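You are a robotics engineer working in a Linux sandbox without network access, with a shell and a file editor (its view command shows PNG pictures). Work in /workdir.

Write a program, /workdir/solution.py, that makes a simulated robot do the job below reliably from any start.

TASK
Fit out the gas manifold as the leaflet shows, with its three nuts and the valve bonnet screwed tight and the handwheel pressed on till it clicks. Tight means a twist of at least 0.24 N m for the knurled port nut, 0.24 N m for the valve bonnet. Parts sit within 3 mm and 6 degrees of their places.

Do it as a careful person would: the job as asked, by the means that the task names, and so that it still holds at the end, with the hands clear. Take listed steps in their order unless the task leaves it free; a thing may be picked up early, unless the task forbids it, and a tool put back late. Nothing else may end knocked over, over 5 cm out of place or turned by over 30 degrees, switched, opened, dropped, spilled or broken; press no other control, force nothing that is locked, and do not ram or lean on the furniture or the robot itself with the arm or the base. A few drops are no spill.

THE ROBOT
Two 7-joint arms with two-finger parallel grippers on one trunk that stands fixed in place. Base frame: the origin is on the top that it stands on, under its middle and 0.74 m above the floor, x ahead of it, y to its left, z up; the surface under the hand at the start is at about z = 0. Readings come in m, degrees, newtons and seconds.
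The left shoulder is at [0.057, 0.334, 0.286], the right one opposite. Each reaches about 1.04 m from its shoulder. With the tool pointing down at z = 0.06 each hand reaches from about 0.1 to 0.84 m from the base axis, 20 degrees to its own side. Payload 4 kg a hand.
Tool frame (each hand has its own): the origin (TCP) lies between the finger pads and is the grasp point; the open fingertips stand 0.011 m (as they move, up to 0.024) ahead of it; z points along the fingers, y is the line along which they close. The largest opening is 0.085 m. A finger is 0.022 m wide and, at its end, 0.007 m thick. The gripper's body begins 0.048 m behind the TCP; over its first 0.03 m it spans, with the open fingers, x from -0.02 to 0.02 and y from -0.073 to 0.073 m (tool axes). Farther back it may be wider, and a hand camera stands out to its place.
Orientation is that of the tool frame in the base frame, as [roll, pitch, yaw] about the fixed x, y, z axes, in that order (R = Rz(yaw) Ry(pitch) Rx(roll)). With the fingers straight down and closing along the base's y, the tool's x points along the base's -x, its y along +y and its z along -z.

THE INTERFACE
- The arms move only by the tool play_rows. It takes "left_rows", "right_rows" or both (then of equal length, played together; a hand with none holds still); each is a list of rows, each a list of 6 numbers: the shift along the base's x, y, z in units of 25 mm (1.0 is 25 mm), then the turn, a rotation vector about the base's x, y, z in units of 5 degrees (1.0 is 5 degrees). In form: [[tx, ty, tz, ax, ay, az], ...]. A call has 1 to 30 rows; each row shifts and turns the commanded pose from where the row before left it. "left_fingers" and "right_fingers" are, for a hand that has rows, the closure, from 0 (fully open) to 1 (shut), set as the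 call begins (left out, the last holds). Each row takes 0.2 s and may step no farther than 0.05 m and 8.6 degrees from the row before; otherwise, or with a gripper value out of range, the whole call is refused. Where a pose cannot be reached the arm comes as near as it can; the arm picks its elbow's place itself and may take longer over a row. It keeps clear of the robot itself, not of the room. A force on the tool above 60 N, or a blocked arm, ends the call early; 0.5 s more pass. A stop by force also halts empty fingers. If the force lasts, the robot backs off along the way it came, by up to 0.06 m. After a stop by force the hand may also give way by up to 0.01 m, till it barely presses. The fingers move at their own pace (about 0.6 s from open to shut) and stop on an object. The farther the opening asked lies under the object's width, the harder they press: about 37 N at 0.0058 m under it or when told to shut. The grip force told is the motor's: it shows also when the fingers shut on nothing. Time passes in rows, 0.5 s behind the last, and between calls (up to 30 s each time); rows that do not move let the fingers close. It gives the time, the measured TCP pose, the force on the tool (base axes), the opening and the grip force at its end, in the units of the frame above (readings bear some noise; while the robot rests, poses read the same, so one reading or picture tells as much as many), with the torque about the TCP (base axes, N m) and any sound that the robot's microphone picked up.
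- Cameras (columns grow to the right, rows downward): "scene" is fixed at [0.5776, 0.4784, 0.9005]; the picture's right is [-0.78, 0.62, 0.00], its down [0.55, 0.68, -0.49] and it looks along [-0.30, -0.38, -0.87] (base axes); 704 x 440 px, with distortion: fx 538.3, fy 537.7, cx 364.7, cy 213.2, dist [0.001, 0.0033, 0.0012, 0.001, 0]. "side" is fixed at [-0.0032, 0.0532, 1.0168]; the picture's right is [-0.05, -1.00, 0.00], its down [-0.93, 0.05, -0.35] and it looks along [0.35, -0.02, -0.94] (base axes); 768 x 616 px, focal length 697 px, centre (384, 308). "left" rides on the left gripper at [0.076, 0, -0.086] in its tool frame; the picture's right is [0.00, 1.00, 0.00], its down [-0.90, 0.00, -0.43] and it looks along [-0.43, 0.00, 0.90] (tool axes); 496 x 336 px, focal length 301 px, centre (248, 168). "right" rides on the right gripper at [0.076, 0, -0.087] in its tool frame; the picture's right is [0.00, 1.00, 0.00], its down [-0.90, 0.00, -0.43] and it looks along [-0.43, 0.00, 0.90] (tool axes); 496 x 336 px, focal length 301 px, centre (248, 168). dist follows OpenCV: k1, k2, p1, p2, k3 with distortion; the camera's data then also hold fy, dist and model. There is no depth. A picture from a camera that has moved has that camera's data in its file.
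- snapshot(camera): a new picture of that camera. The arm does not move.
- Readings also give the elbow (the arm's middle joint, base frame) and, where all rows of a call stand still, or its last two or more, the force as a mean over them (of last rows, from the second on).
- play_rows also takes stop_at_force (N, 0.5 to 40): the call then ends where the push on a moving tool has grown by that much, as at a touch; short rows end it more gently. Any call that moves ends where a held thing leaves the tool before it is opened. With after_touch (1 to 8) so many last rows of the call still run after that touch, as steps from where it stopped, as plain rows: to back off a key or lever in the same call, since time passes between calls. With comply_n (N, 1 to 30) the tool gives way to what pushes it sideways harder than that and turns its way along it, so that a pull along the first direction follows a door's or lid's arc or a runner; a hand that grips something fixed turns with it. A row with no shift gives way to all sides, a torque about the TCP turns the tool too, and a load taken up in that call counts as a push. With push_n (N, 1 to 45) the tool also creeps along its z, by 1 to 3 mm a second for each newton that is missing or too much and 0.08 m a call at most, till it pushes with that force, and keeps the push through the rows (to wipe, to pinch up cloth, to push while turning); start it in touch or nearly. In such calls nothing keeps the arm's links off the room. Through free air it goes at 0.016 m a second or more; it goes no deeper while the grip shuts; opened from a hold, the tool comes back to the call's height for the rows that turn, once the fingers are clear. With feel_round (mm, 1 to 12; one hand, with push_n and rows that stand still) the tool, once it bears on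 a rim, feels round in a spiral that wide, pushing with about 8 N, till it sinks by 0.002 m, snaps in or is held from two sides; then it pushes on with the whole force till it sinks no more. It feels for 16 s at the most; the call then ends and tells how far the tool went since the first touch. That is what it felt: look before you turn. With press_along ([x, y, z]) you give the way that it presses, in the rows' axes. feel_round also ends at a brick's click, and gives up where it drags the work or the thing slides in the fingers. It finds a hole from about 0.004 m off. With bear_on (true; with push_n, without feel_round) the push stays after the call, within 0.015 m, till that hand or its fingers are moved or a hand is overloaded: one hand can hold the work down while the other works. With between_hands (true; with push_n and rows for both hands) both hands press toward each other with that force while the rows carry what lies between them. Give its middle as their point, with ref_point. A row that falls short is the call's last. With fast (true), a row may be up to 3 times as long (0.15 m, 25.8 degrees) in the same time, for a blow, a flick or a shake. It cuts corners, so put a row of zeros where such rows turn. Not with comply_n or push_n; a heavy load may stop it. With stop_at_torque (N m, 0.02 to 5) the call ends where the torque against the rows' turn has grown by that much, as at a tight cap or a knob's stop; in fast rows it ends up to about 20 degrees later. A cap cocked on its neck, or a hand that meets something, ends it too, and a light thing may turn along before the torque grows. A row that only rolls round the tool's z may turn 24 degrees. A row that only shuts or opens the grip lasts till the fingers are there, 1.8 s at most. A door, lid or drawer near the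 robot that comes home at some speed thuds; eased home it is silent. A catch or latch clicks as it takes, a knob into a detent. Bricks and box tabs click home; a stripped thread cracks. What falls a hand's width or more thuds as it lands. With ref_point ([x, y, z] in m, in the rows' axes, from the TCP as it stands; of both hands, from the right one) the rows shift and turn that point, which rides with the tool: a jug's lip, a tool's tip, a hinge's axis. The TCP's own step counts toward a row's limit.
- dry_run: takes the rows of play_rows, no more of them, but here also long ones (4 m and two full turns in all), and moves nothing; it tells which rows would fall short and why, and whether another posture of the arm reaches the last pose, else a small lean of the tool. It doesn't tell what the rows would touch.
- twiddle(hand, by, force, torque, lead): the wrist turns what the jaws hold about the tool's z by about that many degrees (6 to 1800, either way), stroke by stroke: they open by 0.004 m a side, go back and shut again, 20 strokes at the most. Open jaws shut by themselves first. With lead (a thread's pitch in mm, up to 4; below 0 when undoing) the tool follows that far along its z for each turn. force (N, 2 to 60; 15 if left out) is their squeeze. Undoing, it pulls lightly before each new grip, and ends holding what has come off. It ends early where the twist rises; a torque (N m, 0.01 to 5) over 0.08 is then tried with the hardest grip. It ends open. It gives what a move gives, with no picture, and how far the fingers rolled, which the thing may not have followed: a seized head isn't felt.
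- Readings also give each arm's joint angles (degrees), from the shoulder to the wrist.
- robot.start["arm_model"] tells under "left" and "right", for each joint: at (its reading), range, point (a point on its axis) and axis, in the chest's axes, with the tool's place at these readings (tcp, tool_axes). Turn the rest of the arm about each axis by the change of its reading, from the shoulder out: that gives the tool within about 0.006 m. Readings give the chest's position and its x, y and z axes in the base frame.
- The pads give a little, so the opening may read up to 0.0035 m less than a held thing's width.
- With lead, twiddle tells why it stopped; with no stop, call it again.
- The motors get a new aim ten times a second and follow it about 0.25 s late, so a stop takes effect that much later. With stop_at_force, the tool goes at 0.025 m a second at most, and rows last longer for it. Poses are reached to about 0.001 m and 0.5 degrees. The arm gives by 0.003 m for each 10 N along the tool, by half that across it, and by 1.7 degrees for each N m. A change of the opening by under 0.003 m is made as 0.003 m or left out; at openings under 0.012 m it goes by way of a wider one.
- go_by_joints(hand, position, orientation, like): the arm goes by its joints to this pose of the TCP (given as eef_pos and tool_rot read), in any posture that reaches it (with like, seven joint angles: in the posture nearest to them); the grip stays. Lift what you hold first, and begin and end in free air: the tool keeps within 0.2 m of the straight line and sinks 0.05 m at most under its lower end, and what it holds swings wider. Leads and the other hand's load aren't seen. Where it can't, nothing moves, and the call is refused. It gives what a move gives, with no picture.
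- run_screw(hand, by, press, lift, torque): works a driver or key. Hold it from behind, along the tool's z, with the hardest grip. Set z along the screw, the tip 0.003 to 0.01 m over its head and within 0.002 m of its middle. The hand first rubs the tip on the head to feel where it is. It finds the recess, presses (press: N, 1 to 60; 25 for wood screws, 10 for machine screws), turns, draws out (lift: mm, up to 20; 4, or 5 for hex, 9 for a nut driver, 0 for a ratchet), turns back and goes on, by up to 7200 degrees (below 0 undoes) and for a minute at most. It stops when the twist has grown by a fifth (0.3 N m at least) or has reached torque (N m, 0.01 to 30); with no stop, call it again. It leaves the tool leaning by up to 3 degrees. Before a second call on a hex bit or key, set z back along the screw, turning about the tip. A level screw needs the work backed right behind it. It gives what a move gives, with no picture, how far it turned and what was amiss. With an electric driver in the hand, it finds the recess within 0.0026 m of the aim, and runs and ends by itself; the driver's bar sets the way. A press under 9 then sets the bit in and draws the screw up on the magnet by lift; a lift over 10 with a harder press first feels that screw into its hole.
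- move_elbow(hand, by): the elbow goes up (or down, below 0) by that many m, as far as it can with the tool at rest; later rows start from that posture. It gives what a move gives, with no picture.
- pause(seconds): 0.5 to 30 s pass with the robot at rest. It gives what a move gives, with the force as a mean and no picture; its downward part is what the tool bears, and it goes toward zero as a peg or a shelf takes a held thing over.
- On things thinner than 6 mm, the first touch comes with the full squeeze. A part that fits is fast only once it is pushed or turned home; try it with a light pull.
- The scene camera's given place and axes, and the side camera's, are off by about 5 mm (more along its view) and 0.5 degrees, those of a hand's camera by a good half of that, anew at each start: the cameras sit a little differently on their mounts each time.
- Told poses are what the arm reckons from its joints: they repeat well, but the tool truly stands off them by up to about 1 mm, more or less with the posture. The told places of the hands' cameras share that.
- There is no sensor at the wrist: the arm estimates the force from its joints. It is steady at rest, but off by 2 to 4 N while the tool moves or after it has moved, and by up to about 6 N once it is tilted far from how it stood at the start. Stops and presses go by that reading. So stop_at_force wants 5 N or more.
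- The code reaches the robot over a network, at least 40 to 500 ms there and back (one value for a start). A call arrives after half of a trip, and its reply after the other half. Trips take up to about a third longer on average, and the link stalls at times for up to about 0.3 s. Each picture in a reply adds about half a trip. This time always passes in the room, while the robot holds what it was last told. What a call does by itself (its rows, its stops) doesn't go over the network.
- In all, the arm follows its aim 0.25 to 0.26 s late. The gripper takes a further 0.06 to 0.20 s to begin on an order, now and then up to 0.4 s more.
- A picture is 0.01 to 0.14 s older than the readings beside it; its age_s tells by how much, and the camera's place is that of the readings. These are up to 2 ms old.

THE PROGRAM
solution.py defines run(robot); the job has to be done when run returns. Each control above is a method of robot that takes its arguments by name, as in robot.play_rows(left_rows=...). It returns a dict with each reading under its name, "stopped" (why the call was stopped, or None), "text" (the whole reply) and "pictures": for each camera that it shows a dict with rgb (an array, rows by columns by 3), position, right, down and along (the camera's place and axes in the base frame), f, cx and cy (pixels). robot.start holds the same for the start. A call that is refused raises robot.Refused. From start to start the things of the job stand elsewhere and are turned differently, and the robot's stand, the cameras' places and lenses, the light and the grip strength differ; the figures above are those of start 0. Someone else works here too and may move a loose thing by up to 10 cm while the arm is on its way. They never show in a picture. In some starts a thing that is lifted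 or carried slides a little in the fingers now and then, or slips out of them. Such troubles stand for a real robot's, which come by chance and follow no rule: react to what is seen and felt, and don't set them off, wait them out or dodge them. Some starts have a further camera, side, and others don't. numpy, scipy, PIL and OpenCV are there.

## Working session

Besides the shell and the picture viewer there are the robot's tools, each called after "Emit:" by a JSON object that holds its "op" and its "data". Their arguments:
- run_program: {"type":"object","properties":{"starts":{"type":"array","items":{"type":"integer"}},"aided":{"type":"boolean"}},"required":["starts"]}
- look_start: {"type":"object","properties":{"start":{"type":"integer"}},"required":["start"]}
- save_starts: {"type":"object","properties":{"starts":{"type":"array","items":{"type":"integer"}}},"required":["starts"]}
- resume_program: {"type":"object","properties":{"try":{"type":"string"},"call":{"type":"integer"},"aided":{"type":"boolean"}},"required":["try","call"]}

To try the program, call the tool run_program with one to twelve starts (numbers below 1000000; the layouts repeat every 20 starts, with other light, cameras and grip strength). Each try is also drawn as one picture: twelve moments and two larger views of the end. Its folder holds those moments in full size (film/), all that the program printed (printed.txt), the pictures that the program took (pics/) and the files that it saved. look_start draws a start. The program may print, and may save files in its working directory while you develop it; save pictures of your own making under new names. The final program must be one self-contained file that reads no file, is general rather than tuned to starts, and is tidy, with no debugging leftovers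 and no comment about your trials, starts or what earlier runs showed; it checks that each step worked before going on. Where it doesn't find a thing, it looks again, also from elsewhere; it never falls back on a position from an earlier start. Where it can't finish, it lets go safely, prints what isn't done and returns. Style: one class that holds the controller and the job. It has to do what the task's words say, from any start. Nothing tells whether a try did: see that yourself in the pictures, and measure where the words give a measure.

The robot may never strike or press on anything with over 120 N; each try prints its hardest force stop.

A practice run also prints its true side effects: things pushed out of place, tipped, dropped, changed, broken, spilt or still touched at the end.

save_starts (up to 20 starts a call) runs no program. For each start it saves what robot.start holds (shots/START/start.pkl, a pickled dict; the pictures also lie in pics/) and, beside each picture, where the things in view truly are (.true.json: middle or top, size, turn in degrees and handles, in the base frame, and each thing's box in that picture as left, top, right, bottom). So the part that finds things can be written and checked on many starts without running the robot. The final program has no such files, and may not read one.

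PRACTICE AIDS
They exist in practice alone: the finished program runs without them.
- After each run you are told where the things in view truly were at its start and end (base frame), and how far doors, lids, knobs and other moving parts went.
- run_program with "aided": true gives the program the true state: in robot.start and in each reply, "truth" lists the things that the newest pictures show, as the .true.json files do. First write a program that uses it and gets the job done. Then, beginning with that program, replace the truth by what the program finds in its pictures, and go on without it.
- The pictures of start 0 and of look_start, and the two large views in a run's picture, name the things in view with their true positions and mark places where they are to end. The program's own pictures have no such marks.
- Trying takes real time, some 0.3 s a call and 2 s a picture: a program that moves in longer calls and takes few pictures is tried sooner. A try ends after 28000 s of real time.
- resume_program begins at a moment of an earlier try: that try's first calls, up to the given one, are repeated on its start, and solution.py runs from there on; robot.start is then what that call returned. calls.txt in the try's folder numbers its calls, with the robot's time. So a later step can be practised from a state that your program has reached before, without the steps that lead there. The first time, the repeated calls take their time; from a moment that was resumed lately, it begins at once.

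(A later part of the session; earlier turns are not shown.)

```bash
cd /workdir; cat src/15_motion.py src/20_vision.py
```

```text
class ManifoldJob:
    """Moves the two arms, reads their cameras and fits the parts in the leaflet's order."""

    def __init__(self, robot):
        self.robot = robot
        self.reading = robot.start
        self.aim, self.aim_axes = {}, {}
        for hand in SIDE:
            self.take_up_pose(hand)
        self.held = dict.fromkeys(SIDE)  # bodies in the tool frame
        self.mount = {hand: np.zeros(6) for hand in SIDE}  # shift and turn of each camera
        self.white = {hand: np.ones(3, np.float32) for hand in SIDE}
        self.kit_origin, self.kit_yaw = None, 0.0
        self.loose = []
        self.fitted = {port: [] for port in PORTS}
        self.last_seen = {}
        self.searches = 0
        self.in_use = "left"
        self.to_do = list(STEPS)

    # ------------------------------------------------------------------ moving

    def command(self, control, **arguments):
        try:
            self.reading = getattr(self.robot, control)(**arguments)
        except self.robot.Refused as refusal:
            raise RuntimeError(f"{control} was refused: {refusal}") from refusal
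        return self.reading

    def opening(self, hand):
        return self.reading[hand + "_opening"]

    def position(self, hand):
        return np.array(self.reading[hand + "_eef_pos"], float)

    def orientation(self, hand):
        return Rotation.from_euler("xyz", self.reading[hand + "_tool_rot"], degrees=True).as_matrix()

    def take_up_pose(self, hand):
        """Count further moves from where the tool is measured to be."""
        axes = self.aim_axes[hand] = self.orientation(hand)
        angles = np.arctan2((-axes[0, 1], axes[2, 0]), (axes[1, 1], -axes[2, 2]))
        self.aim[hand] = np.r_[self.position(hand), np.degrees(angles)]

    def play(self, hand, poses, step=0.03, turn=7.0, **options):
        """Move in straight legs through the poses; False if the arm did not get there."""
        start = self.aim[hand]
        points = [start]
        for pose in poses:
            points += [*between(points[-1], pose, step, turn), pose]
        points = np.array(points)
        axes = Rotation.from_matrix(np.concatenate([[self.aim_axes[hand]], tool_axes(points)]))
        rows = np.hstack([np.diff(points[:, :3], axis=0, prepend=[start[:3]]) / 0.025,
                          (axes[1:] * axes[:-1].inv()).as_rotvec(degrees=True) / 5]).tolist()
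        if np.abs(rows[0]).max() < 1e-6:
            del rows[0]
        for first in range(0, len(rows), 30):
            reply = self.command("play_rows", **{hand + "_rows": rows[first:first + 30]}, **options)
            if reply["stopped"]:
                break
        twisted = Rotation.from_matrix(self.orientation(hand)) * axes[-1].inv()
        if (reply["stopped"] or twisted.magnitude() > np.radians(2.0)
                or np.linalg.norm(self.position(hand) - points[-1, :3]) > 0.004):
            self.log("  play short", hand, points[-1], self.position(hand), bool(reply["stopped"]), [t[:150] for t in reply["text"].split("\n") if "reach" in t], reply[hand + "_joint angles"])  # DEV
            self.take_up_pose(hand)
            return False
        self.aim[hand], self.aim_axes[hand] = points[-1], axes[-1].as_matrix()
        return True

    def go(self, hand, *poses, **options):
        if not self.play(hand, poses, **options):
            self.check_hold(hand)
            raise RuntimeError(f"the {hand} arm stopped short: {self.reading['stopped']}")

    def line_up(self, hand, place):
        """Correct the tool's level position till it is measured to be over a place."""
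        for _ in range(3):
            miss = (place - self.position(hand)) * (1, 1, 0)
            if np.linalg.norm(miss) < 0.0005:
                return
            self.go(hand, shifted(self.aim[hand], 0.8 * miss))
            self.aim[hand][:2] = self.position(hand)[:2]

    def touch_down(self, hand, depth, force=8.0):
        """Go straight down by depth at the most; True if something stopped the tool."""
        start = self.aim[hand]
        if self.play(hand, [shifted(start, -depth * UP)], step=0.003, stop_at_force=force):
            return False
        self.aim[hand] = np.r_[start[:2], self.aim[hand][2], start[3:]]
        self.aim_axes[hand] = tool_axes(start)
        return True

    def set_fingers(self, hand, opening):
        closure = float(np.clip(1 - opening / FULL_OPENING, 0, 1))
        self.command("play_rows", **{hand + "_rows": [STILL] * 2, hand + "_fingers": closure})

    def travel(self, hand, goal):
        """Go to a pose round whatever is in the way; False if there is no way."""
        self.take_up_pose(hand)
        for other_moved in (False, True):
            path = self.route(hand, self.aim[hand], goal)
            if path is not None:
                break
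            if other_moved or not self.park(OTHER[hand]):
                return False
        self.go(hand, *path)
        self.raise_elbow(hand)
        return True

    def raise_elbow(self, hand):
        elbow = np.array(self.reading[hand + "_elbow"])
        highest = posture(hand, self.aim[hand])[1]
        if np.linalg.norm(elbow - highest) > 0.07:
            self.command("move_elbow", hand=hand, by=float(highest[2] - elbow[2]) + 0.08)
            self.log("  elbow", hand, elbow, highest, self.reading[hand + "_elbow"], self.position(hand) - self.aim[hand][:3])  # DEV

    def make_ready(self, hand):
        """Bring an arm that is in free air to its ready pose, with every joint unwound."""
        turn = Rotation.from_matrix(tool_axes(READY[hand])).as_euler("xyz", degrees=True)
        self.command("go_by_joints", hand=hand, position=READY[hand][:3].tolist(),
                     orientation=turn.tolist(), like=posture(hand, READY[hand])[0].tolist())
        self.take_up_pose(hand)
        self.log("ready", hand, self.aim[hand], self.reading[hand + "_joint angles"])  # DEV

    def park(self, hand):
        """Take a hand out of the other's way; False if it is there already or cannot go."""
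        if np.linalg.norm(self.aim[hand][:3] - READY[hand][:3]) < 0.01:
            return False
        self.take_up_pose(hand)
        path = self.route(hand, self.aim[hand], READY[hand])
        if path is None:
            return False
        self.go(hand, *path)
        wound = self.reading[hand + "_joint angles"] - posture(hand, READY[hand])[0]
        if np.abs(wound).max() > 20:
            self.log("wound", hand, wound)  # DEV
            self.make_ready(hand)
        return True

    def use(self, hand):
        self.in_use = hand
        self.park(OTHER[hand])

    # ------------------------------------------------------------------ keeping clear

    def kit_point(self, points):
        return self.kit_origin + np.asarray(points) @ about(UP, self.kit_yaw).T

    def kit_coordinates(self, points):
        return (points - self.kit_origin) @ about(UP, self.kit_yaw)

    def port(self, name):
        return body("vent" if name == "VENT" else "port", self.kit_point((0, PORTS[name], PORT_TOP)))

    def stack(self, name):
        """A port and what has been fitted to it."""
        return [self.port(name)] + self.fitted[name]

    def floor_height(self, point):
        local = self.kit_coordinates(point)
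        return max([0.0] + [box[1][2] for box in (BOARD, PLATE)
                            if box_distance(local * (1, 1, 0), box) < 0.001])

    def room(self, points, without=()):
        """Distance from each point to the nearest known thing, the moving arms aside."""
        gaps = [points[..., 2]] + [box_distance(points, box) for box in MAST]
        things = [body("arm base", shoulder * (1, 1, 0.6)) for shoulder in SHOULDER.values()]
        if self.kit_origin is not None:
            local = self.kit_coordinates(points)
            gaps += [box_distance(local, box) for box in (BOARD, PLATE, PIPE, RACK, SHELF, *WALLS)]
            foot, top = np.array(LEAFLET)
            face = unit(np.array([foot[2] - top[2], 0, top[0] - foot[0]]))
            gaps.append(np.maximum(box_distance(local, LEAFLET), (local - foot) @ face))
            things += [body("peg", self.kit_point(peg)) for peg in PEGS]
            things += self.loose + [thing for name in PORTS for thing in self.stack(name)]
        gap = np.min(gaps, axis=0)
        for thing in things:
            if not any(thing is other for other in without):
                near = apart(points, thing.centre) < gap + 0.05
                gap[near] = np.minimum(gap[near], body_distance(points[near], thing))
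        return gap

    def clearance(self, hand, poses, opening, held=None, without=(), other_at=None):
        """How far an arm and its load keep from everything at each pose; -1 where out of reach."""
        joints = posture(hand, poses)[0]
        reached = ((joints >= JOINT_LOW) & (joints <= JOINT_HIGH)).all(axis=1)
        gaps = np.full(len(poses), -1.0)
        if not reached.any():
            return gaps
        poses = poses[reached]
        centres, radii = arm_balls(hand, poses, opening)
        if held is not None:
            load = poses[:, None, :3] + rim_points(held) @ tool_axes(poses).transpose(0, 2, 1)
            centres = np.concatenate([centres, load], axis=1)
            radii = np.r_[radii, np.zeros(load.shape[1])]
        gap = self.room(centres, without)
        other = OTHER[hand]
        other_pose = self.aim[other] if other_at is None else other_at
        other_centres, other_radii = arm_balls(other, other_pose[None], FULL_OPENING)
        upper_arm = np.linspace(SHOULDER[other], posture(other, other_pose)[1], 6)
        for centre, radius in [*zip(other_centres[0], other_radii), *zip(upper_arm, [0.06] * 6)]:
            if radius > 0.015:
                gap = np.minimum(gap, np.linalg.norm(centres - centre, axis=-1) - radius - 0.015)
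        gaps[reached] = (gap - radii).min(axis=1)
        return gaps

    def route(self, hand, start, goal):
        """The shortest of some simple paths from start to goal that is clear, or None."""
        def gaps(poses):
            return self.clearance(hand, np.array(poses), self.opening(hand), self.held[hand])

        def raised(pose, height):
            return np.r_[pose[:2], max(pose[2], height), pose[3:]]

        start_gap, goal_gap = gaps([start, goal])
        if goal_gap < 0:
            return None
        paths = []
        for turns, height in itertools.product((0, 360, -360), (0.0, 0.09, 0.13, 0.17, 0.21, 0.25)):
            end = np.r_[goal[:3], start[3] + wrap(goal[3] - start[3]) + turns, goal[4]]
            rise, drop, middle = raised(start, height), raised(end, height), (start + end) / 2
            outward = unit((middle[:3] - SHOULDER[hand]) * (1, 1, 0))
            detour = np.r_[SHOULDER[hand][:2] + 0.36 * outward[:2], max(height, 0.13), middle[3], 0]
            for vias in ([], [detour], [np.r_[drop[:3], rise[3:]]], [np.r_[rise[:3], drop[3:]]]):
                path = [start]
                for pose in (rise, *vias, drop, end):
                    if np.abs(pose - path[-1]).max() > 1e-6:
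                        path.append(pose)
                legs = np.diff(path, axis=0) * (1, 1, 1, 0.003, 0.003)
                paths.append((np.linalg.norm(legs, axis=1).sum() + 0.02 * len(path), path))
        for _, path in sorted(paths, key=lambda entry: entry[0]):
            poses = np.concatenate([[start]] + [between(*leg, 0.008, 5.0)
                                                for leg in zip(path, path[1:])])
            from_start, from_goal = (np.linalg.norm(poses[:, :3] - end[:3], axis=1)
                                     for end in (start, goal))
            needed = np.minimum(0.015, np.minimum(start_gap - 0.001 + 0.2 * from_start,
                                                  goal_gap - 0.001 + 0.2 * from_goal))
            if start_gap < 0:
                needed[from_start < 0.03] = -1
            if (gaps(poses) >= np.where(from_start < 0.03, needed, np.maximum(needed, 0))).all():
                return path[1:] or [start]
        return None

    def effort(self, hand, poses):
        """A measure of how far the poses are from where a hand is."""
        here = self.aim[hand]
        roll = posture(hand, poses)[0][:, 6] - posture(hand, here)[0][6]
        return (np.linalg.norm(poses[:, :3] - here[:3], axis=1) / 0.1 + np.abs(roll) / 70
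                + np.abs(poses[:, 4] - here[4]) / 40)

    @staticmethod
    def hands_by_distance(point):
        return sorted(SIDE, key=lambda hand: apart(point, SHOULDER[hand]))

    # ------------------------------------------------------------------ pictures

    def snap(self, hand):
        """A hand camera's picture with its place corrected by the calibration."""
        picture = self.robot.snapshot(camera=hand)["pictures"][hand]
        told = np.array([picture[key] for key in ("right", "down", "along")], float)
        view = SimpleNamespace(
            hand=hand, told_place=np.array(picture["position"], float),
            told_axes=Rotation.from_matrix(told).as_matrix(), focal=picture["f"],
            middle=np.array([picture["cx"], picture["cy"]]) - 0.5,
            opening=self.opening(hand), raw=picture["rgb"].astype(np.float32))
        view.tcp, view.tool = self.position(hand), view.told_axes.T @ CAMERA_AXES
        self.apply_calibration(view)
        self.keep(view, picture)  # DEV
        return view

    def apply_calibration(self, view):
        mount = self.mount[view.hand]
        view.place = view.told_place + view.tool @ mount[:3]
        view.axes = view.told_axes @ Rotation.from_rotvec(view.tool @ mount[3:]).as_matrix().T
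        view.rgb = cv2.GaussianBlur(view.raw * self.white[view.hand], (0, 0), 0.6)
        view.tints = {}

    @staticmethod
    def project(view, points):
        local = (points - view.place) @ view.axes.T
        return view.middle + view.focal * local[..., :2] / np.maximum(local[..., 2:], 1e-3)

    @staticmethod
    def rays(view, pixels):
        flat = (np.asarray(pixels, float) - view.middle) / view.focal
        return np.concatenate([flat, np.ones_like(flat[..., :1])], axis=-1) @ view.axes

    def point_at_height(self, view, pixels, height):
        rays = self.rays(view, pixels)
        return view.place + rays * ((height - view.place[2]) / np.minimum(rays[..., 2:], -1e-3))

    def in_sight(self, view, points, margin=4, berth=0.0):
        """Which points lie in the picture and are not hidden by the fingers."""
        pixels = self.project(view, points)
        seen = ((pixels > margin) & (pixels < np.array(view.raw.shape[1::-1]) - margin)).all(-1)
        eye = (view.place - view.tcp) @ view.tool
        way = (points - view.place) @ view.tool
        for plane in (HALF_PAD + 0.001, 0.0, -HALF_PAD - 0.001):
            share = (plane - eye[0]) / np.minimum(way[..., 0], -1e-9)
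            out = np.abs(eye[1] + share * way[..., 1]) - view.opening / 2
            back = tip_reach(view.opening) + 0.001 + berth - (eye[2] + share * way[..., 2])
            seen &= ~((share < 1) & (back > 0) & (out > 0.0008 - berth)
                      & (out < 0.011 + berth + 0.8 * back))
        return seen

    @staticmethod
    def tint(view, colour):
        """How much each pixel looks like a colour, from 0 to 1."""
        if colour not in view.tints:
            red, green, blue = np.moveaxis(np.log(view.rgb + 8), -1, 0)
            grey = (red + green + blue) / 3
            light = grey - np.median(grey)
            plain = 0.25 - np.abs(red - green) - np.abs(blue - green)
            evidence = {
                "brass": lambda: np.minimum(green - blue - 0.3, 2 * (red - green + 0.05)),
                "copper": lambda: np.minimum(red - green - 0.3, green - blue - 0.1),
                "red": lambda: np.minimum(red - green - 0.38, 0.35 - np.abs(green - blue)),
                "blue": lambda: np.minimum(blue - red - 0.35, 2 * (blue - green - 0.12)),
                "green": lambda: np.minimum(green - red - 0.35, 2 * (green - blue - 0.08)),
                "white": lambda: np.minimum(light - 0.15, plain),
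                "black": lambda: np.minimum(-light - 0.45, plain + 0.1),
            }[colour]()
            view.tints[colour] = np.clip(0.5 + 3 * evidence, 0, 1).astype(np.float32)
        return view.tints[colour]

    # ------------------------------------------------------------------ fitting models to edges

    @staticmethod
    def contour(thing, eye):
        """Points on the edges of a thing seen from eye: place, tangent, outward, on its outline."""
        form, axis = thing.shape, thing.axis
        first, second = cross_axes(axis)
        toward = unit((eye - thing.centre) - axis * ((eye - thing.centre) @ axis))
        groups = []
        for index, (radius, height) in enumerate(form.section):
            if radius == 0:
                continue
            before, after = form.normals[index - 1], form.normals[index]
            angles = np.linspace(0, 2 * np.pi, int(20 + 2000 * radius), endpoint=False)[:, None]
            out = np.cos(angles) * first + np.sin(angles) * second
            points = thing.centre + radius * out + height * axis
            facing = [((r * out + z * axis) * (eye - points)).sum(1) > 0 for r, z in (before, after)]
            rim = facing[0] != facing[1]
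            keep = rim | (facing[0] & (index in form.creases))
            if before[0] * after[1] > before[1] * after[0] and index not in form.unseen:
                normals = (before[0] + after[0]) * out + (before[1] + after[1]) * axis
                groups.append((points[keep], np.cross(axis, out[keep]), normals[keep], rim[keep]))
            heights = np.arange(height + 0.0015, form.section[(index + 1) % len(form.section), 1]
                                - 0.001, 0.002)[:, None]
            lean = radius / max((eye - thing.centre) @ toward, radius)
            if after[0] > 0.99 and lean < 0.5 and index + 1 not in form.unseen:
                for side in (1, -1):
                    out = lean * toward + side * np.sqrt(1 - lean ** 2) * np.cross(axis, toward)
                    ones = np.ones_like(heights)
                    groups.append((thing.centre + radius * out + heights * axis, ones * axis,
                                   ones * out, ones[:, 0] > 0))
        points, tangents, normals, rim = (np.concatenate(column) for column in zip(*groups))
        line = unit(eye - points)[:, None] * np.geomspace(0.001, 0.08, 40)[:, None]
        seen = ~inside(thing, points[:, None] + line).any(1)
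        rim &= ~inside(thing, points[:, None] - line).any(1)
        return points[seen], tangents[seen], normals[seen], rim[seen]

    def edges(self, view, thing, span, blockers=()):
        """Edge strength across each contour point, and how its pixel moves with the point."""
        points, tangents, normals, outline = self.contour(thing, view.place)
        seen = self.in_sight(view, points)
        for blocker in blockers:
            line = np.linspace(0.01, 0.7, 90)[:, None] * (view.place - points)[:, None]
            seen &= ~inside(blocker, points[:, None] + line).any(1)
        points, tangents, normals, outline = (a[seen] for a in (points, tangents, normals, outline))
        offsets = np.arange(-span, span + 0.01, EDGE_STEP)
        if len(points) == 0:
            return SimpleNamespace(points=points, slope=points, offsets=offsets,
                                   strength=np.zeros((0, len(offsets))))
        pixels = self.project(view, points)
        along = unit(self.project(view, points + 1e-4 * tangents) - pixels)
        across = along[:, ::-1] * (1, -1)
        outward = self.project(view, points + 1e-4 * normals) - pixels
        across *= np.where((across * outward).sum(1) < 0, -1, 1)[:, None]
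        slope = np.stack([((self.project(view, points + 1e-5 * step) - pixels) * across).sum(1)
                          for step in np.eye(3)], axis=1) / 1e-5

        def sample(image, shift, aside=0.0):
            lines = (pixels + aside * along)[:, None] + (offsets + shift)[:, None] * across[:, None]
            return cv2.remap(image, lines.astype(np.float32), None, cv2.INTER_LINEAR,
                             borderMode=cv2.BORDER_REPLICATE)

        step = sum(sample(view.rgb, 0.75, aside) - sample(view.rgb, -0.75, aside)
                   for aside in (-1.0, 0.0, 1.0)) / 3
        contrast = np.linalg.norm(step, axis=2) / (sample(view.rgb, 0).mean(2) + 60)
        strength = contrast ** 2 / (contrast ** 2 + 0.1 ** 2) + 0.1 * np.minimum(contrast, 1)
        if thing.shape.colour:
            tint = self.tint(view, thing.shape.colour)
            inner, outer = sample(tint, -1.75), sample(tint, 1.75)
            strength *= np.where(outline[:, None], 0.25 + 0.75 * np.clip(inner - outer, 0, 1),
                                 0.4 + 0.4 * np.maximum(inner, outer))
        return SimpleNamespace(points=points, slope=slope, offsets=offsets, strength=strength)

    @staticmethod
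    def nearest_edges(edges, reach):
        """For each contour point: the pixels to the likeliest edge, and that edge's strength."""
        strength, offsets = edges.strength, edges.offsets
        left, middle, right = strength[:, :-2], strength[:, 1:-1], strength[:, 2:]
        merit = middle * ((middle >= left) & (middle > right)) \
            * np.exp(-0.5 * (offsets[1:-1] / reach) ** 2)
        best = (np.arange(len(merit)), merit.argmax(1))
        bend = np.minimum(left[best] - 2 * middle[best] + right[best], -1e-9)
        fine = np.clip(0.5 * (left[best] - right[best]) / bend, -0.5, 0.5)
        return offsets[1:-1][best[1]] + EDGE_STEP * fine, merit[best]

    def best_shift(self, views, things, shifts, blockers=()):
        """Of the given shifts of the things, the one that lays them best on the edges."""
        nearest = min(np.linalg.norm(view.place - things[0].centre) for view in views)
        span = np.ceil(1.3 * np.abs(shifts).max() * views[0].focal / nearest) + 2
        found = [self.edges(view, thing, span, blockers) for view in views for thing in things]
        strength = np.concatenate([edges.strength for edges in found])
        if len(strength) < 12:
            return np.zeros(3), 0.0
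        slope = np.concatenate([edges.slope for edges in found])
        columns = np.clip(np.round((slope @ shifts.T + span) / EDGE_STEP), 0, strength.shape[1] - 1)
        scores = np.take_along_axis(strength, columns.astype(int), axis=1).mean(0)
        return shifts[scores.argmax()], scores.max()

    def refine(self, views, thing, spread, tilt_spread, blockers=(), axes=np.eye(3)):
        """Fit a thing to the edges near it.

        The spreads tell how far it may have shifted along each of the axes and turned about them.
        """
        fitted = body(thing.kind, thing.centre, thing.axis, thing.stand)
        prior = np.zeros((5, 5))
        prior[:3, :3] = axes / np.square(spread) @ axes.T
        for reach in (2.5, 2.0, 1.5, 1.5, 1.0, 1.0):
            found = [self.edges(view, fitted, 5, blockers) for view in views]
            points = np.concatenate([edges.points for edges in found])
            if len(points) < 12:
                fitted.score = 0.0
                return fitted
            slope = np.concatenate([edges.slope for edges in found])
            miss, weight = np.hstack([self.nearest_edges(edges, reach) for edges in found])
            tips = np.array(cross_axes(fitted.axis))
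            prior[3:, 3:] = tips @ axes / np.square(np.radians(tilt_spread)) @ (tips @ axes).T
            design = np.hstack([slope, np.cross(points - fitted.centre, slope) @ tips.T])
            gone = np.r_[fitted.centre - thing.centre, tips @ np.cross(thing.axis, fitted.axis)]
            weighted = design.T * weight / EDGE_NOISE ** 2
            step = np.linalg.solve(weighted @ design + prior, weighted @ miss - prior @ gone)
            fitted.centre = fitted.centre + step[:3]
            fitted.axis = unit(fitted.axis + np.cross(step[3:] @ tips, fitted.axis))
            fitted.score = weight.mean()
        return fitted

    def relocate(self, views, thing, reach, blockers=(), tilt_spread=0.01):
        """Fit a thing that may have shifted sideways by up to reach."""
        shift = self.best_shift(views, [thing], grid(reach, 0.0005), blockers)[0]
        moved = body(thing.kind, thing.centre + shift, thing.axis, thing.stand)
        return self.refine(views, moved, (0.002, 0.002, 0.0001), tilt_spread, blockers)

    def resolve(self, views, kind, rough, floors):
        """The pose of a part that rests in any way, near a rough place, on one of the floors."""
        form = SHAPES[kind]
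        turn = 8 if kind in TUBES.values() else 18
        guesses = []
        for tilt in np.arange(0, 91 if kind in EITHER_WAY_UP else 181, 18):
            centre = np.r_[rough[:2], resting_height(form, tilt)]
            count = max(round(360 / turn * np.sin(np.radians(tilt))), 1)
            for heading in np.arange(count) * 360 / count:
                guess = body(kind, centre, about(UP, heading) @ about((0, 1, 0), tilt) @ UP)
                guess.centre += floors[0] * UP
                shifts = grid(0.006 + 0.6 * form.radius, 0.001, np.subtract(floors, floors[0]))
                shift, guess.score = self.best_shift(views, [guess], shifts)
                guess.centre += shift
                guesses.append(guess)
        guesses = guesses[:1] + sorted(guesses[1:], key=lambda guess: -guess.score)[:6]
        fits = [self.refine(views, self.refine(views, guess, 0.003, 15), 0.002, 6)
                for guess in guesses]
        self.log("  resolve", kind, [(round(float(tilt_of(f.axis))), round(float(f.score), 2)) for f in fits])  # DEV
        best = max(fits, key=lambda fit: fit.score + 0.03 * (tilt_of(fit.axis) < 8))
        if kind in EITHER_WAY_UP and best.axis[2] < 0:
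            best.axis = -best.axis
        standing = np.add(floors, resting_height(form, 0))
        height = standing[np.abs(standing - best.centre[2]).argmin()]
        if tilt_of(best.axis) < 8 and abs(height - best.centre[2]) < 0.003:
            return self.relocate(views, body(kind, np.r_[best.centre[:2], height]), 0.002)
        return best

    def adjust(self, views):
        """Fit the manifold's place and the camera's mounting to views of the four ports."""
        hand = views[0].hand
        prior = np.diag(1 / np.array([0.004] * 3 + [0.006] * 3 + [0.05, 0.05, 0.00005, 0.1]) ** 2)
        far, near = grid(0.021, 0.0007, np.arange(-5, 6) * 0.003), grid(0.005, 0.0005, (-0.002, 0, 0.002))
        for shifts, reach in ((far, 1), (far, 1), (near, 1), *[(None, r) for r in (2, 1.5, 1, 1, 1)]):
            ports = [self.port(name) for name in PORTS]
            designs, misses, weights = [], [], []
            for view in views:
                if shifts is not None:
                    shift = self.best_shift([view], ports, shifts @ view.axes)[0]
                for port in ports:
                    edges = self.edges(view, port, 4)
                    miss, weight = self.nearest_edges(edges, reach)
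                    if shifts is not None:
                        miss, weight = edges.slope @ shift, np.full(len(miss), 0.05)
                    designs.append(np.hstack([
                        -edges.slope @ view.tool,
                        -np.cross(edges.points - view.place, edges.slope) @ view.tool, edges.slope,
                        np.cross(edges.points - self.kit_origin, edges.slope)[:, 2:]]))
                    misses.append(miss)
                    weights.append(weight)
            design, miss, weight = (np.concatenate(a) for a in (designs, misses, weights))
            gone = np.r_[self.mount[hand], 0, 0, self.kit_origin[2], 0]
            weighted = design.T * weight / EDGE_NOISE ** 2
            step = np.linalg.solve(weighted @ design + prior, weighted @ miss - prior @ gone)
            self.mount[hand] = self.mount[hand] + step[:6]
            self.kit_origin = self.kit_origin + step[6:9]
            self.kit_yaw += np.degrees(step[9])
            for view in views:
                self.apply_calibration(view)
        return weight.mean()
```

```bash
cd /workdir; cat src/30_find.py
```

```text
    # ------------------------------------------------------------------ finding the manifold

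    def look(self, hand, target, distance, slant=0.0, earlier=(), angles=None):
        """A picture of target from about slant off the vertical and unlike the earlier ones."""
        if angles is None:
            angles = combinations(range(0, 360, 15), (-15, 0, 15, 30, 45))
        choices = np.array([(*angle, *place) for angle in angles for place in PICTURE_PLACES])
        rays = unit(np.c_[choices[:, 2:], np.ones(len(choices))] @ CAMERA_AXES)
        poses = poses_placing(CAMERA_PLACE + distance * rays, target, choices[:, :2])
        ways = -dot(tool_axes(poses), rays[:, None])
        cost = self.effort(hand, poses) + np.abs(tilt_of(ways) - slant) / 8 + np.abs(choices[:, 2])
        for view in earlier:
            alike = np.degrees(np.arccos(np.clip(ways @ unit(view.place - target), -1, 1)))
            cost += np.maximum(32 - alike, 0) / 5
        lines = target + ways[:, None] * np.linspace(0.04, distance, 16)[:, None]
        there = [thing for name in PORTS for thing in self.stack(name)] + self.loose
        there = [thing for thing in there if apart(thing.centre, target) < 0.03]
        cost += 4 * (self.room(lines, there).min(axis=1) < 0.008)
        order = [index for index in cost.argsort() if tilt_of(ways[index]) < 55]
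        for batch in np.array_split(order, max(len(order) // 100, 1)):
            gaps = self.clearance(hand, poses[batch], self.opening(hand), other_at=READY[OTHER[hand]])
            for index in batch[gaps > 0.015][:4]:
                if self.travel(hand, poses[index]):
                    return self.snap(hand)
        raise RuntimeError(f"the {hand} camera cannot get a view of {target.round(3)}")

    @staticmethod
    def patches(mask):
        """The smallest rectangles round the patches of a mask: (middle, longer side) in pixels."""
        closed = cv2.morphologyEx(mask.astype(np.uint8), cv2.MORPH_CLOSE, np.ones((3, 3)))
        outlines = cv2.findContours(closed, cv2.RETR_EXTERNAL, cv2.CHAIN_APPROX_SIMPLE)[0]
        boxes = [cv2.minAreaRect(outline) for outline in outlines if cv2.contourArea(outline) > 25]
        return [(np.array(middle), max(sides) + 1) for middle, sides, _ in boxes]

    def colours_at(self, view, image, points):
        pixels = self.project(view, points).astype(np.float32)
        return cv2.remap(image, pixels[None], None, cv2.INTER_LINEAR)[0]

    def spot_manifold(self, view):
        """Place the kit's frame by the brass vent, the blue plate and the row of ports."""
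        def set_frame(vent, yaw):
            self.kit_origin = vent * (1, 1, 0) - about(UP, yaw) @ (0, PORTS["VENT"], 0)
            self.kit_yaw = yaw

        plate = combinations((-0.055, -0.035, 0.03, 0.04), np.linspace(-0.155, 0.155, 32), (0.02,))
        guesses = []
        for pixel, _ in self.patches(self.tint(view, "brass") > 0.6):
            vent = self.point_at_height(view, pixel, PORT_TOP - 0.008)
            blue = []
            for yaw in range(-180, 180):
                set_frame(vent, yaw)
                blue.append(self.colours_at(view, self.tint(view, "blue"),
                                            self.kit_point(plate)).mean())
            guesses.append((max(blue), vent, np.argmax(blue) - 180))
        best = (GOOD_SCORE, None, 0.0)
        for _, vent, yaw in sorted(guesses, key=lambda guess: -guess[0])[:3]:
            for turn in np.arange(-7, 7.1, 0.7):
                set_frame(vent, yaw + turn)
                ports = [self.port(name) for name in PORTS]
                shift, score = self.best_shift([view], ports, grid(0.016, 0.0008))
                if score > best[0]:
                    best = (score, self.kit_origin + shift, self.kit_yaw)
        self.log("manifold", best, [(g[0].round(2), g[2]) for g in guesses])  # DEV
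        _, self.kit_origin, self.kit_yaw = best
        return self.kit_origin is not None

    def find_manifold(self):
        for x, y in itertools.product((0.36, 0.30, 0.42), (-0.03, 0.15, -0.2)):
            hand = "left" if y > -0.1 else "right"
            self.use(hand)
            if (self.travel(hand, np.array([x, y, 0.25, 0.0, 0.0]))
                    and self.spot_manifold(self.snap(hand))):
                return
        raise RuntimeError("the manifold was not found")

    def calibrate(self, hand):
        """Learn how a camera sits on its mount and what colour it gives the grey board."""
        self.use(hand)
        views = []
        for heading, pitch, slant, along in CALIBRATION_VIEWS:
            target = self.kit_point((0, SIDE[hand] * along, PORT_TOP))
            angles = combinations(self.kit_yaw + SIDE[hand] * heading + np.array((0, -15, 15)),
                                  (pitch,))
            try:
                views.append(self.look(hand, target, 0.2, slant, (), angles))
            except RuntimeError:
                self.log("calibration view skipped", hand, heading, pitch)  # DEV
                continue
        board = self.kit_point(combinations((-0.1, -0.08, 0.08), np.linspace(-0.2, 0.2, 21), (0.01,)))
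        greys = [self.colours_at(view, view.raw, board)[self.in_sight(view, board)] for view in views]
        if len(views) < 3:
            raise RuntimeError(f"the {hand} camera could not be calibrated")
        grey = np.median(np.concatenate(greys), axis=0)
        self.white[hand] = grey.mean() / grey
        for view in views:
            self.apply_calibration(view)
        score = self.adjust(views)
        self.log("calibrated", hand, self.mount[hand][:3] * 1000, np.degrees(self.mount[hand][3:]), self.kit_origin, self.kit_yaw, score, grey)  # DEV
        if score < GOOD_SCORE:
            raise RuntimeError(f"the {hand} camera does not show the ports clearly")
        return self.kit_origin, self.kit_yaw

    # ------------------------------------------------------------------ finding the parts

    def open_floor(self, view):
        """Masks of where a picture shows the work area, and of where that is bare and plain."""
        rows, columns = view.raw.shape[:2]
        pixels = np.stack(np.meshgrid(np.arange(1.5, columns, 4), np.arange(1.5, rows, 4)), axis=-1)
        ends = self.point_at_height(view, pixels, 0.027)
        lines = ends[:, :, None] + np.linspace(0, 0.55, 20)[:, None] * (view.place - ends)[:, :, None]
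        lying = [thing for thing in self.loose if thing.stand is None]
        shown = ((self.room(lines, lying).min(axis=-1) > 0.005) & self.in_sight(view, ends, 0, 0.006)
                 & (box_distance(self.kit_coordinates(ends), WORK_AREA) < 0)
                 & (apart(ends, view.place) < 1.3 * view.place[2]))
        on_plate, on_board = (self.kit_coordinates(self.point_at_height(view, pixels, height))
                              for height in (0.02, 0.01))
        plain = (shown & (box_distance(on_plate, PLATE) > 0.003)
                 & (box_distance(on_board, PLATE) > 0.003) & (box_distance(on_board, LABEL) > 0.004))
        return [cv2.resize(mask.astype(np.uint8), (columns, rows), interpolation=cv2.INTER_NEAREST) > 0
                for mask in (shown, plain)]

    def steel_spots(self, view, plain):
        """Pixels round which sharp colourless edges run in all directions, with their strength."""
        light = np.log(view.rgb.mean(axis=2) + 40)
        slope = (cv2.Sobel(light, -1, 1, 0) + 1j * cv2.Sobel(light, -1, 0, 1)) / 4
        pixel_size = (view.place[2] - 0.02) / view.focal
        coloured = np.max([self.tint(view, colour) for colour in ("brass", "red", "blue", "green")],
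                          axis=0) > 0.6
        masked = cv2.dilate((coloured | ~plain).astype(np.uint8),
                            np.ones((2 * int(0.005 / pixel_size) + 1,) * 2))
        sharp, turn = np.where(masked, 0, np.maximum(np.abs(slope) - 0.07, 0)), 2 * np.angle(slope)
        sigma = 0.011 / pixel_size
        total, *straight = (sigma * cv2.GaussianBlur(sharp * share, (0, 0), sigma)
                            for share in (1, np.cos(turn), np.sin(turn)))
        density = total - np.hypot(*straight)
        peaks = (density == cv2.dilate(density, np.ones((int(4 * sigma),) * 2))) & (density > 0.35)
        spots = np.argwhere(peaks)
        self.log("  steel", [(self.point_at_height(view, s[::-1], 0.03)[:2].round(3).tolist(), round(float(density[tuple(s)]), 2)) for s in spots])  # DEV
        return [(spot[::-1], density[tuple(spot)]) for spot in spots]

    def sightings(self, view, kinds):
        """Rough bodies for what in a picture might be loose parts of these kinds."""
        shown, plain = self.open_floor(view)
        found = []
        for kind in kinds:
            form = SHAPES[kind]
            length = form.top - form.foot
            if form.colour is None:
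                spots = [(pixel, None, strength) for pixel, strength in self.steel_spots(view, plain)]
            else:
                mask = (self.tint(view, form.colour) > 0.6) & (plain if kind == "poppet" else shown)
                spots = [(pixel, size, 1.0) for pixel, size in self.patches(mask)]
            for pixel, size, strength in spots:
                place = self.point_at_height(view, pixel, 0.01 + min(length / 2, 0.02))
                if size is not None:
                    size *= (place - view.place) @ view.axes[2] / view.focal
                    if not (0.85 * max(2 * form.radius, 0.55 * length) < size
                            < 1.2 * np.hypot(2 * form.radius, length) + 0.003):
                        continue
                found.append(body(kind, place))
                found[-1].score = strength
        return found, shown

    def take_stock(self, view, kinds):
        """Bring the list of loose parts up to date with a picture; gives the mask of what it shows."""
        found, shown = self.sightings(view, kinds)
        core = cv2.erode(shown.astype(np.float32), np.ones((25, 25)), borderValue=0)
        for thing in list(self.loose):
            again = [new for new in found
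                     if new.kind == thing.kind and apart(new.centre, thing.centre) < 0.025]
            found = [new for new in found if not any(new is old for old in again)]
            thing.score = max([thing.score] + [new.score for new in again])
            if (thing.kind in kinds and thing.stand is None and not again
                    and self.colours_at(view, core, thing.centre[None])[0] > 0.5):
                self.forget(thing)
        self.loose += found
        nuts = sorted((thing for thing in self.loose if thing.kind == "nut"), key=lambda nut: -nut.score)
        for doubtful in nuts[sum(kind == "nut" for kind, _ in self.to_do):]:
            self.forget(doubtful)
        return shown

    def forget(self, thing):
        self.loose = [other for other in self.loose if other is not thing]

    def survey(self, kinds, start, until=None):
        """Look over the work area, outward from start, till all is seen or until() holds."""
        low, high = WORK_AREA
        cells = self.kit_point(combinations(np.arange(low[0] + 0.02, high[0], 0.025),
                                            np.arange(low[1] + 0.02, high[1], 0.025), (0.028,)))
        cells = cells[self.room(cells, self.loose) > 0.0075]
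        while len(cells):
            first = cells[apart(cells, start).argmin()]
            target = cells[apart(cells, first) < 0.16].mean(axis=0)
            hand = self.hands_by_distance(target)[0]
            self.use(hand)
            seen = apart(cells, first) < 0.03
            try:
                view = self.look(hand, target, *SURVEY_VIEWS[self.searches % len(SURVEY_VIEWS)])
            except RuntimeError:
                self.log("survey view skipped", target)  # DEV
                cells = cells[~seen]
                continue
            shown = self.take_stock(view, kinds).astype(np.float32)
            shown[:20], shown[-20:], shown[:, :20], shown[:, -20:] = 0, 0, 0, 0
            cells = cells[~seen & (self.colours_at(view, shown, cells) < 0.5)]
            self.log("survey", hand, target, len(cells), [(t.kind, t.centre[:2].round(3).tolist()) for t in self.loose if t.stand is None])  # DEV
            if until is not None and until():
                return

    def read_stores(self):
        """See which pegs carry a ring and which tube stands in which hole of the rack."""
        places = self.kit_point(PEGS + RACK_HOLES)
        hand = self.hands_by_distance(places.mean(axis=0))[0]
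        self.use(hand)
        self.loose = [thing for thing in self.loose if thing.stand is None]
        stored = [body("ring", place, stand=body("peg", place)) for place in places[:3]]
        stored += [body("blanking rod", place, stand=body("rack hole", place)) for place in places[3:]]
        self.loose += stored
        views = []
        for target in (places[1], places[4]):
            views.append(self.look(hand, target, 0.22, 20, views))
        for thing in stored:
            if thing.kind == "ring":
                kinds, points = ["ring"], thing.centre + 0.8 * (rim_points(thing)[:8] - thing.centre)
            else:
                kinds, points = TUBES.values(), thing.centre + np.linspace(-0.01, 0.03, 9)[:, None] * UP
            likeness = {kind: np.concatenate([
                self.colours_at(view, self.tint(view, SHAPES[kind].colour), points)[
                    self.in_sight(view, points)] for view in views] + [[0.0]]).mean() for kind in kinds}
            self.log("stored", thing.centre, likeness)  # DEV
            self.forget(thing)
            kind = max(likeness, key=likeness.get)
            if likeness[kind] > 0.3:
                self.loose.append(body(kind, thing.centre, stand=thing.stand))

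    def inspect(self, thing):
        """Measure a loose part from close by; None if it is not there."""
        hand = self.hands_by_distance(thing.centre)[0]
        self.use(hand)
        self.set_fingers(hand, FULL_OPENING)
        if thing.stand is not None:
            views = [self.look(hand, thing.centre + thing.shape.top * UP / 2, 0.19, 15)]
            found = self.relocate(views, thing, 0.003, [thing.stand])
        else:
            views = [self.look(hand, thing.centre, 0.19)]
            self.take_stock(views[0], {thing.kind, *SCATTERED})
            near = [new for new in self.sightings(views[0], [thing.kind])[0]
                    if apart(new.centre, thing.centre) < 0.025]
            if not near:
                self.log("inspect: nothing at", thing.kind, thing.centre)  # DEV
                self.forget(thing)
                return None
            thing.centre = near[0].centre
            for _ in range(2):
                views.append(self.look(hand, thing.centre, 0.19, 28, views))
            floors = sorted({self.floor_height(point) for point in thing.centre + grid(0.03, 0.03)})
            found = self.resolve(views, thing.kind, thing.centre, floors)
        self.log("inspected", found.kind, found.centre, tilt_of(found.axis), found.axis, found.score, self.check(found))  # DEV
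        self.forget(thing)
        if found.score < GOOD_SCORE:
            return None
        self.loose.append(found)
        return found

    def locate(self, kind, near):
        """Find and measure a loose part of a kind, the nearest to a point first."""
        def known():
            return sorted((thing for thing in self.loose if thing.kind == kind),
                          key=lambda thing: apart(thing.centre, near))

        def inspect_known():
            while known() and not found:
                self.last_seen[kind] = known()[0].centre
                found.extend(thing for thing in [self.inspect(known()[0])] if thing is not None)
            return bool(found)

        found = []
        if not inspect_known() and kind not in SCATTERED:
            self.read_stores()
        if not inspect_known():
            self.searches += 1
            self.survey([kind], self.last_seen.get(kind, near), inspect_known)
        if not found:
            raise RuntimeError(f"no loose {kind} was found")
        return found[0]
```

```bash
cd /workdir; cat src/40_handle.py
```

```text
    # ------------------------------------------------------------------ picking up

    def check_hold(self, hand):
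        """Raise if the part that a hand should hold has left its fingers."""
        held = self.held[hand]
        if held is not None and abs(self.opening(hand) - held.width) > 0.003:
            self.held[hand] = None
            self.last_seen[held.kind] = self.position(hand)
            self.log("LOST", held.kind, self.position(hand), self.opening(hand))  # DEV
            raise RuntimeError(f"the {held.kind} is not in the fingers")

    @staticmethod
    def in_tool(thing, place, axes, width):
        """A thing as it is held by fingers that are width apart."""
        held = body(thing.kind, (thing.centre - place) @ axes, thing.axis @ axes)
        held.width = width
        return held

    @staticmethod
    def upright_pitch(held):
        """The tool's pitch at which a held part stands upright."""
        return np.degrees(np.arctan2(held.axis[0], -held.axis[2]))

    @staticmethod
    def headings_across(thing):
        """The headings at which the fingers close at right angles to a thing's axis."""
        facing = np.degrees(np.arctan2(thing.axis[1], thing.axis[0]))
        return np.arange(0, 360, 10) if tilt_of(thing.axis) < 1 else facing + np.array([0, 180])

    @staticmethod
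    def in_base(held, place, axes):
        return body(held.kind, place + axes @ held.centre, axes @ held.axis)

    def grasp_options(self, hand, thing, headings, pitches, depths, width):
        """Clear grasp poses, the best first; a depth is how far the tips pass the pinched point."""
        choices = combinations(headings, pitches, depths)
        reach = np.outer(tip_reach(width) - choices[:, 2], (0, 0, 1))
        poses = poses_placing(reach, thing.pinched, choices[:, :2])
        ignored, away = [thing], READY[OTHER[hand]]
        backed = shifted(poses, -BACK_OFF * tool_axes(poses)[..., 2])
        gaps = np.min([self.clearance(hand, poses, width, None, ignored, away),
                       self.clearance(hand, poses, width + 0.014, None, ignored, away),
                       self.clearance(hand, backed, width + 0.014, None, ignored, away) - 0.003],
                      axis=0)
        return poses, choices[:, 2], gaps

    def seating_poses(self, hand, held, port):
        """The poses at all headings that hold a part upright on its port, with their clearances."""
        angles = combinations(range(0, 360, 15), [self.upright_pitch(held)])
        poses = poses_placing(held.centre, np.r_[self.port(port).centre[:2], held.shape.rest], angles)
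        away = READY[OTHER[hand]]
        return poses, np.minimum(self.clearance(hand, poses, held.width, other_at=away) + 0.001,
                                 self.clearance(hand, poses, held.width + 0.012, None, self.stack(port), away))

    def fitting_grasp(self, thing, port):
        """A hand and pose that take a part so that it can go straight on its port, or None."""
        form, width = thing.shape, 2 * thing.shape.radius
        headings, pinch = self.headings_across(thing), form.pinch
        if tilt_of(thing.axis) < 1:
            pinch = max(pinch, self.floor_height(thing.centre) + 0.0002 - thing.centre[2])
        thing.pinched = thing.centre + pinch * thing.axis
        limit = 55 if thing.kind in TUBES.values() else 20
        for steepest, hand in itertools.product((0, limit), self.hands_by_distance(thing.centre)):
            poses, depths, gaps = self.grasp_options(
                hand, thing, headings, range(-steepest, steepest + 1, 5),
                (0.0, -0.0015, -0.003, -0.0045) if form.top > 0.01 else (0.0,), width)
            poses, depths = poses[gaps > 0], depths[gaps > 0]
            helds = [self.in_tool(thing, pose[:3], tool_axes(pose), width) for pose in poses]
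            after = np.abs([self.upright_pitch(held) for held in helds])
            wide = self.clearance(hand, shifted(poses, 0.008 * UP), width + 0.02, None, [thing],
                                  READY[OTHER[hand]])
            cost = (self.effort(hand, poses) - 500 * np.minimum(wide, 0.008) - 1000 * depths
                    + (after + np.abs(poses[:, 4])) / 8)
            for index in [index for index in cost.argsort() if after[index] <= steepest + 1][:25]:
                if (self.seating_poses(hand, helds[index], port)[1] > 0).sum() > 2:
                    self.log("grasp", hand, poses[index], depths[index], after[index])  # DEV
                    return hand, poses[index]
        return None

    def pick(self, hand, thing, pose, width):
        """Grasp a part at a pose, after a last look at it, and lift it clear."""
        self.use(hand)
        self.set_fingers(hand, width + 0.014)
        back = -BACK_OFF * tool_axes(pose)[:, 2]
        if not self.travel(hand, shifted(pose, back)):
            raise RuntimeError(f"there is no way to the {thing.kind}")
        view = self.snap(hand)
        again = self.relocate([view], thing, 0.003, [thing.stand] if thing.stand else [])
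        self.log("  last look", again.centre - thing.centre, again.score, view.tcp - self.aim[hand][:3])  # DEV
        self.last_seen[thing.kind] = thing.centre
        if again.score < 0.6 * thing.score:
            raise RuntimeError(f"the {thing.kind} is no longer where it was seen")
        self.take_up_pose(hand)
        pose = np.r_[pose[:3] + again.centre - thing.centre, self.aim[hand][3], pose[4]]
        self.go(hand, shifted(pose, back * 0.8))
        if not self.play(hand, [pose], step=0.004, stop_at_force=8.0):
            if np.linalg.norm(self.aim[hand][:3] - pose[:3]) > 0.003:
                self.go(hand, shifted(pose, back))
                raise RuntimeError(f"the fingers met something on the way to the {thing.kind}")
        self.set_fingers(hand, width - 0.006)
        self.log("  gripped", self.opening(hand), self.position(hand) - pose[:3])  # DEV
        if abs(self.opening(hand) - width) > 0.003:
            self.set_fingers(hand, max(self.opening(hand), width) + 0.014)
            self.go(hand, shifted(pose, back))
            raise RuntimeError(f"the fingers missed the {thing.kind}")
        held = self.held[hand] = self.in_tool(again, self.position(hand), tool_axes(pose),
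                                              self.opening(hand))
        held.centre[1] = 0.0
        self.forget(thing)
        self.go(hand, shifted(pose, 0.035 * UP), step=0.012)
        self.check_hold(hand)
        self.log("  lifted", held.centre, self.check_held(hand))  # DEV

    def measure_held(self, hand, view):
        """See how the part sits in the fingers now; gives its body in the base frame."""
        self.check_hold(hand)
        held = self.held[hand]
        expected = self.in_base(held, view.tcp, view.tool)
        pivot = expected.centre + (held.shape.pinch + held.shape.top) / 2 * expected.axis
        fits = []
        for swing, slide in ((0, 4), (0, 16), *((swing, 10) for swing in (-9, 9, -20, 20, -36, 36))):
            turn = about(view.tool[:, 1], swing)
            guess = body(held.kind, pivot + turn @ (expected.centre - pivot), turn @ expected.axis)
            slides = np.outer(np.arange(-slide, slide + 0.1, 0.5) / 1000, view.tool[:, 2])
            guess.centre += self.best_shift([view], [guess], slides)[0]
            fits.append(self.refine([view], guess, (0.0005, 0.0005, 0.002),
                                    (0.3, 6.0 if swing else 1.0, 0.3), (), view.tool))
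        found = max(fits, key=lambda fit: fit.score + 0.1 * (fit is fits[0]))
        if found.score < 0.25:
            found = expected
        seen = self.in_tool(found, view.tcp, view.tool, held.width)
        self.log("  held", seen.centre, seen.axis, "was", held.centre, [round(float(f.score), 2) for f in fits], self.check_held(hand))  # DEV
        held.centre, held.axis = seen.centre, seen.axis
        return found

    # ------------------------------------------------------------------ setting down

    def free_spots(self, hand, near, without):
        """Bare places on the board where a hand can pick from straight above, nearest first."""
        spots = self.kit_point(combinations(np.arange(-0.16, 0.081, 0.04),
                                            np.arange(-0.32, 0.321, 0.04), (BOARD[1][2],)))
        above = poses_placing((0, 0, 0.03), spots, np.tile((90.0 * SIDE[hand], 0.0), (len(spots), 1)))
        round_about = spots[:, None] + grid(0.04, 0.02, (0.008,))
        spots = spots[(self.room(round_about, without).min(axis=1) > 0.0075)
                      & (self.clearance(hand, above, 0.06, None, without, READY[OTHER[hand]]) > 0.005)]
        return spots[apart(spots, near).argsort()]

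    def resting_pose(self, hand, held, pitch, spots, without=()):
        """A clear pose with this pitch that rests the held part on one of the spots, or None."""
        tilt = tilt_of(tool_axes(np.r_[0, 0, 0, 0, pitch]) @ held.axis)
        choices = combinations(range(len(spots)), range(0, 360, 20), (0.0005, 0.003))
        places = spots[choices[:, 0].astype(int)] + np.outer(
            resting_height(held.shape, tilt) + choices[:, 2], UP)
        poses = poses_placing(held.centre, places, np.c_[choices[:, 1], np.full(len(choices), pitch)])
        backed = shifted(poses, -BACK_OFF * tool_axes(poses)[..., 2])
        away = READY[OTHER[hand]]
        gaps = self.clearance(hand, poses, held.width, None, without, away)
        clear = np.flatnonzero(gaps > 0.0005)
        if len(clear):
            gaps = np.min([self.clearance(hand, way[clear], held.width + 0.014, None, without, away)
                           for way in (backed, shifted(poses, 0.03 * UP))], axis=0)
            clear = clear[gaps > 0.012]
        if not len(clear):
            return None
        return poses[clear[(self.effort(hand, poses[clear]) + 1500 * choices[clear, 2]).argmin()]]

    def set_down(self, hand, pitch):
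        """Put the held part on a free spot of the board, with the tool at about this pitch."""
        held = self.held[hand]
        spots = self.free_spots(hand, self.aim[hand][:3], ())
        for some in (spots[:8], spots[8:]):
            pose = self.resting_pose(hand, held, pitch, some) if len(some) else None
            if pose is not None and self.travel(hand, shifted(pose, 0.025 * UP)):
                break
        else:
            raise RuntimeError(f"there is no place to put the {held.kind} down")
        seen = self.measure_held(hand, self.snap(hand))
        lowest = min(seen.centre[2] - resting_height(held.shape, tilt_of(seen.axis)), self.lowest(hand))
        self.touch_down(hand, lowest - self.floor_height(seen.centre) - 0.0003)
        self.loose.append(self.let_go(hand))

    def lowest(self, hand):
        centres, radii = arm_balls(hand, self.aim[hand][None], self.opening(hand))
        return (centres[0, :, 2] - radii).min()

    def let_go(self, hand):
        """Open the fingers and draw them away; gives the body of the part as it was left."""
        self.check_hold(hand)
        pose, held = self.aim[hand], self.held[hand]
        left = self.in_base(held, pose[:3], tool_axes(pose))
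        left.score = 1.0
        self.held[hand] = None
        self.last_seen[held.kind] = left.centre
        self.set_fingers(hand, held.width + 0.012)
        self.go(hand, shifted(pose, -BACK_OFF * tool_axes(pose)[:, 2]), step=0.012)
        return left

    def turning_plans(self, hand, thing):
        """Ways to grasp a part that is to be turned or moved: (cost, pose, width, pitch after)."""
        form, tilt = thing.shape, tilt_of(thing.axis)
        grips = [(self.headings_across(thing), 2 * form.radius, True)]
        if abs(tilt - 90) < 8 and form.top - form.foot < 0.03:
            grips.append((grips[0][0] + 90, form.top - form.foot, False))
        thick = form.section[form.section[:, 0] > 0.9 * form.radius, 1]
        thing.pinched = thing.centre + (thick.min() + thick.max()) / 2 * thing.axis
        plans = []
        for headings, width, turns in grips:
            poses, depths, gaps = self.grasp_options(
                hand, thing, headings, range(-50, 61, 5), (0.007, 0.004, 0.002, 0.0, -0.002), width)
            best = {}
            for pose, depth, gap in zip(poses, depths, gaps):
                lean = np.degrees(np.arctan2(thing.axis @ about(UP, pose[3])[:, 0], thing.axis[2]))
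                cost = abs(pose[4]) / 40 + max(0.004 - depth, 0) * 200 - 100 * min(gap, 0.004)
                key = (round(lean), pose[4])
                if gap > 0.0008 and cost < best.get(key, (np.inf,))[0]:
                    best[key] = (cost, pose, lean)
            for (cost, pose, lean), pitch in itertools.product(best.values(), range(-50, 61, 5)):
                after = abs(wrap(lean + pitch - pose[4])) if turns else 90
                if thing.kind in EITHER_WAY_UP and after > 120:
                    after, cost = 180 - after, cost + 3
                if after < min(0.6 * np.degrees(np.arctan2(form.radius, -form.foot)), 30):
                    cost += after / 12
                elif abs(after - 90) < 6:
                    cost += 10
                else:
                    continue
                plans.append((cost + abs(pitch) / 40, pose, width, pitch))
        return plans

    def set_upright(self, thing):
        """Take a part that leans, lies or is out of reach to a free spot, standing if possible."""
        if abs(tilt_of(thing.axis) - 90) < 12 and thing.kind in EITHER_WAY_UP:
            fallen_off = self.kit_coordinates(thing.centre)[:2]
            fallen_off = fallen_off - np.clip(fallen_off, BOARD[0][:2], BOARD[1][:2])
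            if fallen_off @ (thing.axis @ about(UP, self.kit_yaw))[:2] < 0:
                thing.axis = -thing.axis
        hands = self.hands_by_distance(thing.centre)
        plans = [(cost + 1.5 * rank, hand, *plan) for rank, hand in enumerate(hands)
                 for cost, *plan in self.turning_plans(hand, thing)]
        spots = {hand: self.free_spots(hand, thing.centre, [thing])[::3] for hand in hands}
        for _, hand, pose, width, pitch in sorted(plans, key=lambda plan: plan[0])[:300]:
            held = self.in_tool(thing, pose[:3], tool_axes(pose), width)
            if self.resting_pose(hand, held, pitch, spots[hand], [thing]) is not None:
                self.log("set upright", hand, pose, width, pitch, _)  # DEV
                self.pick(hand, thing, pose, width)
                self.set_down(hand, pitch)
                return
        raise RuntimeError(f"no grasp was found for the {thing.kind}")

    def fetch(self, kind, port):
        """Get a part of a kind into a hand, upright; gives that hand."""
        near = self.port(port).centre
        for _ in range(5):
            thing = self.locate(kind, near)
            grasp = self.fitting_grasp(thing, port)
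            if grasp is not None:
                self.pick(grasp[0], thing, grasp[1], 2 * thing.shape.radius)
                return grasp[0]
            self.set_upright(thing)
            near = self.last_seen[kind]
        raise RuntimeError(f"the {kind} could not be stood upright")
```

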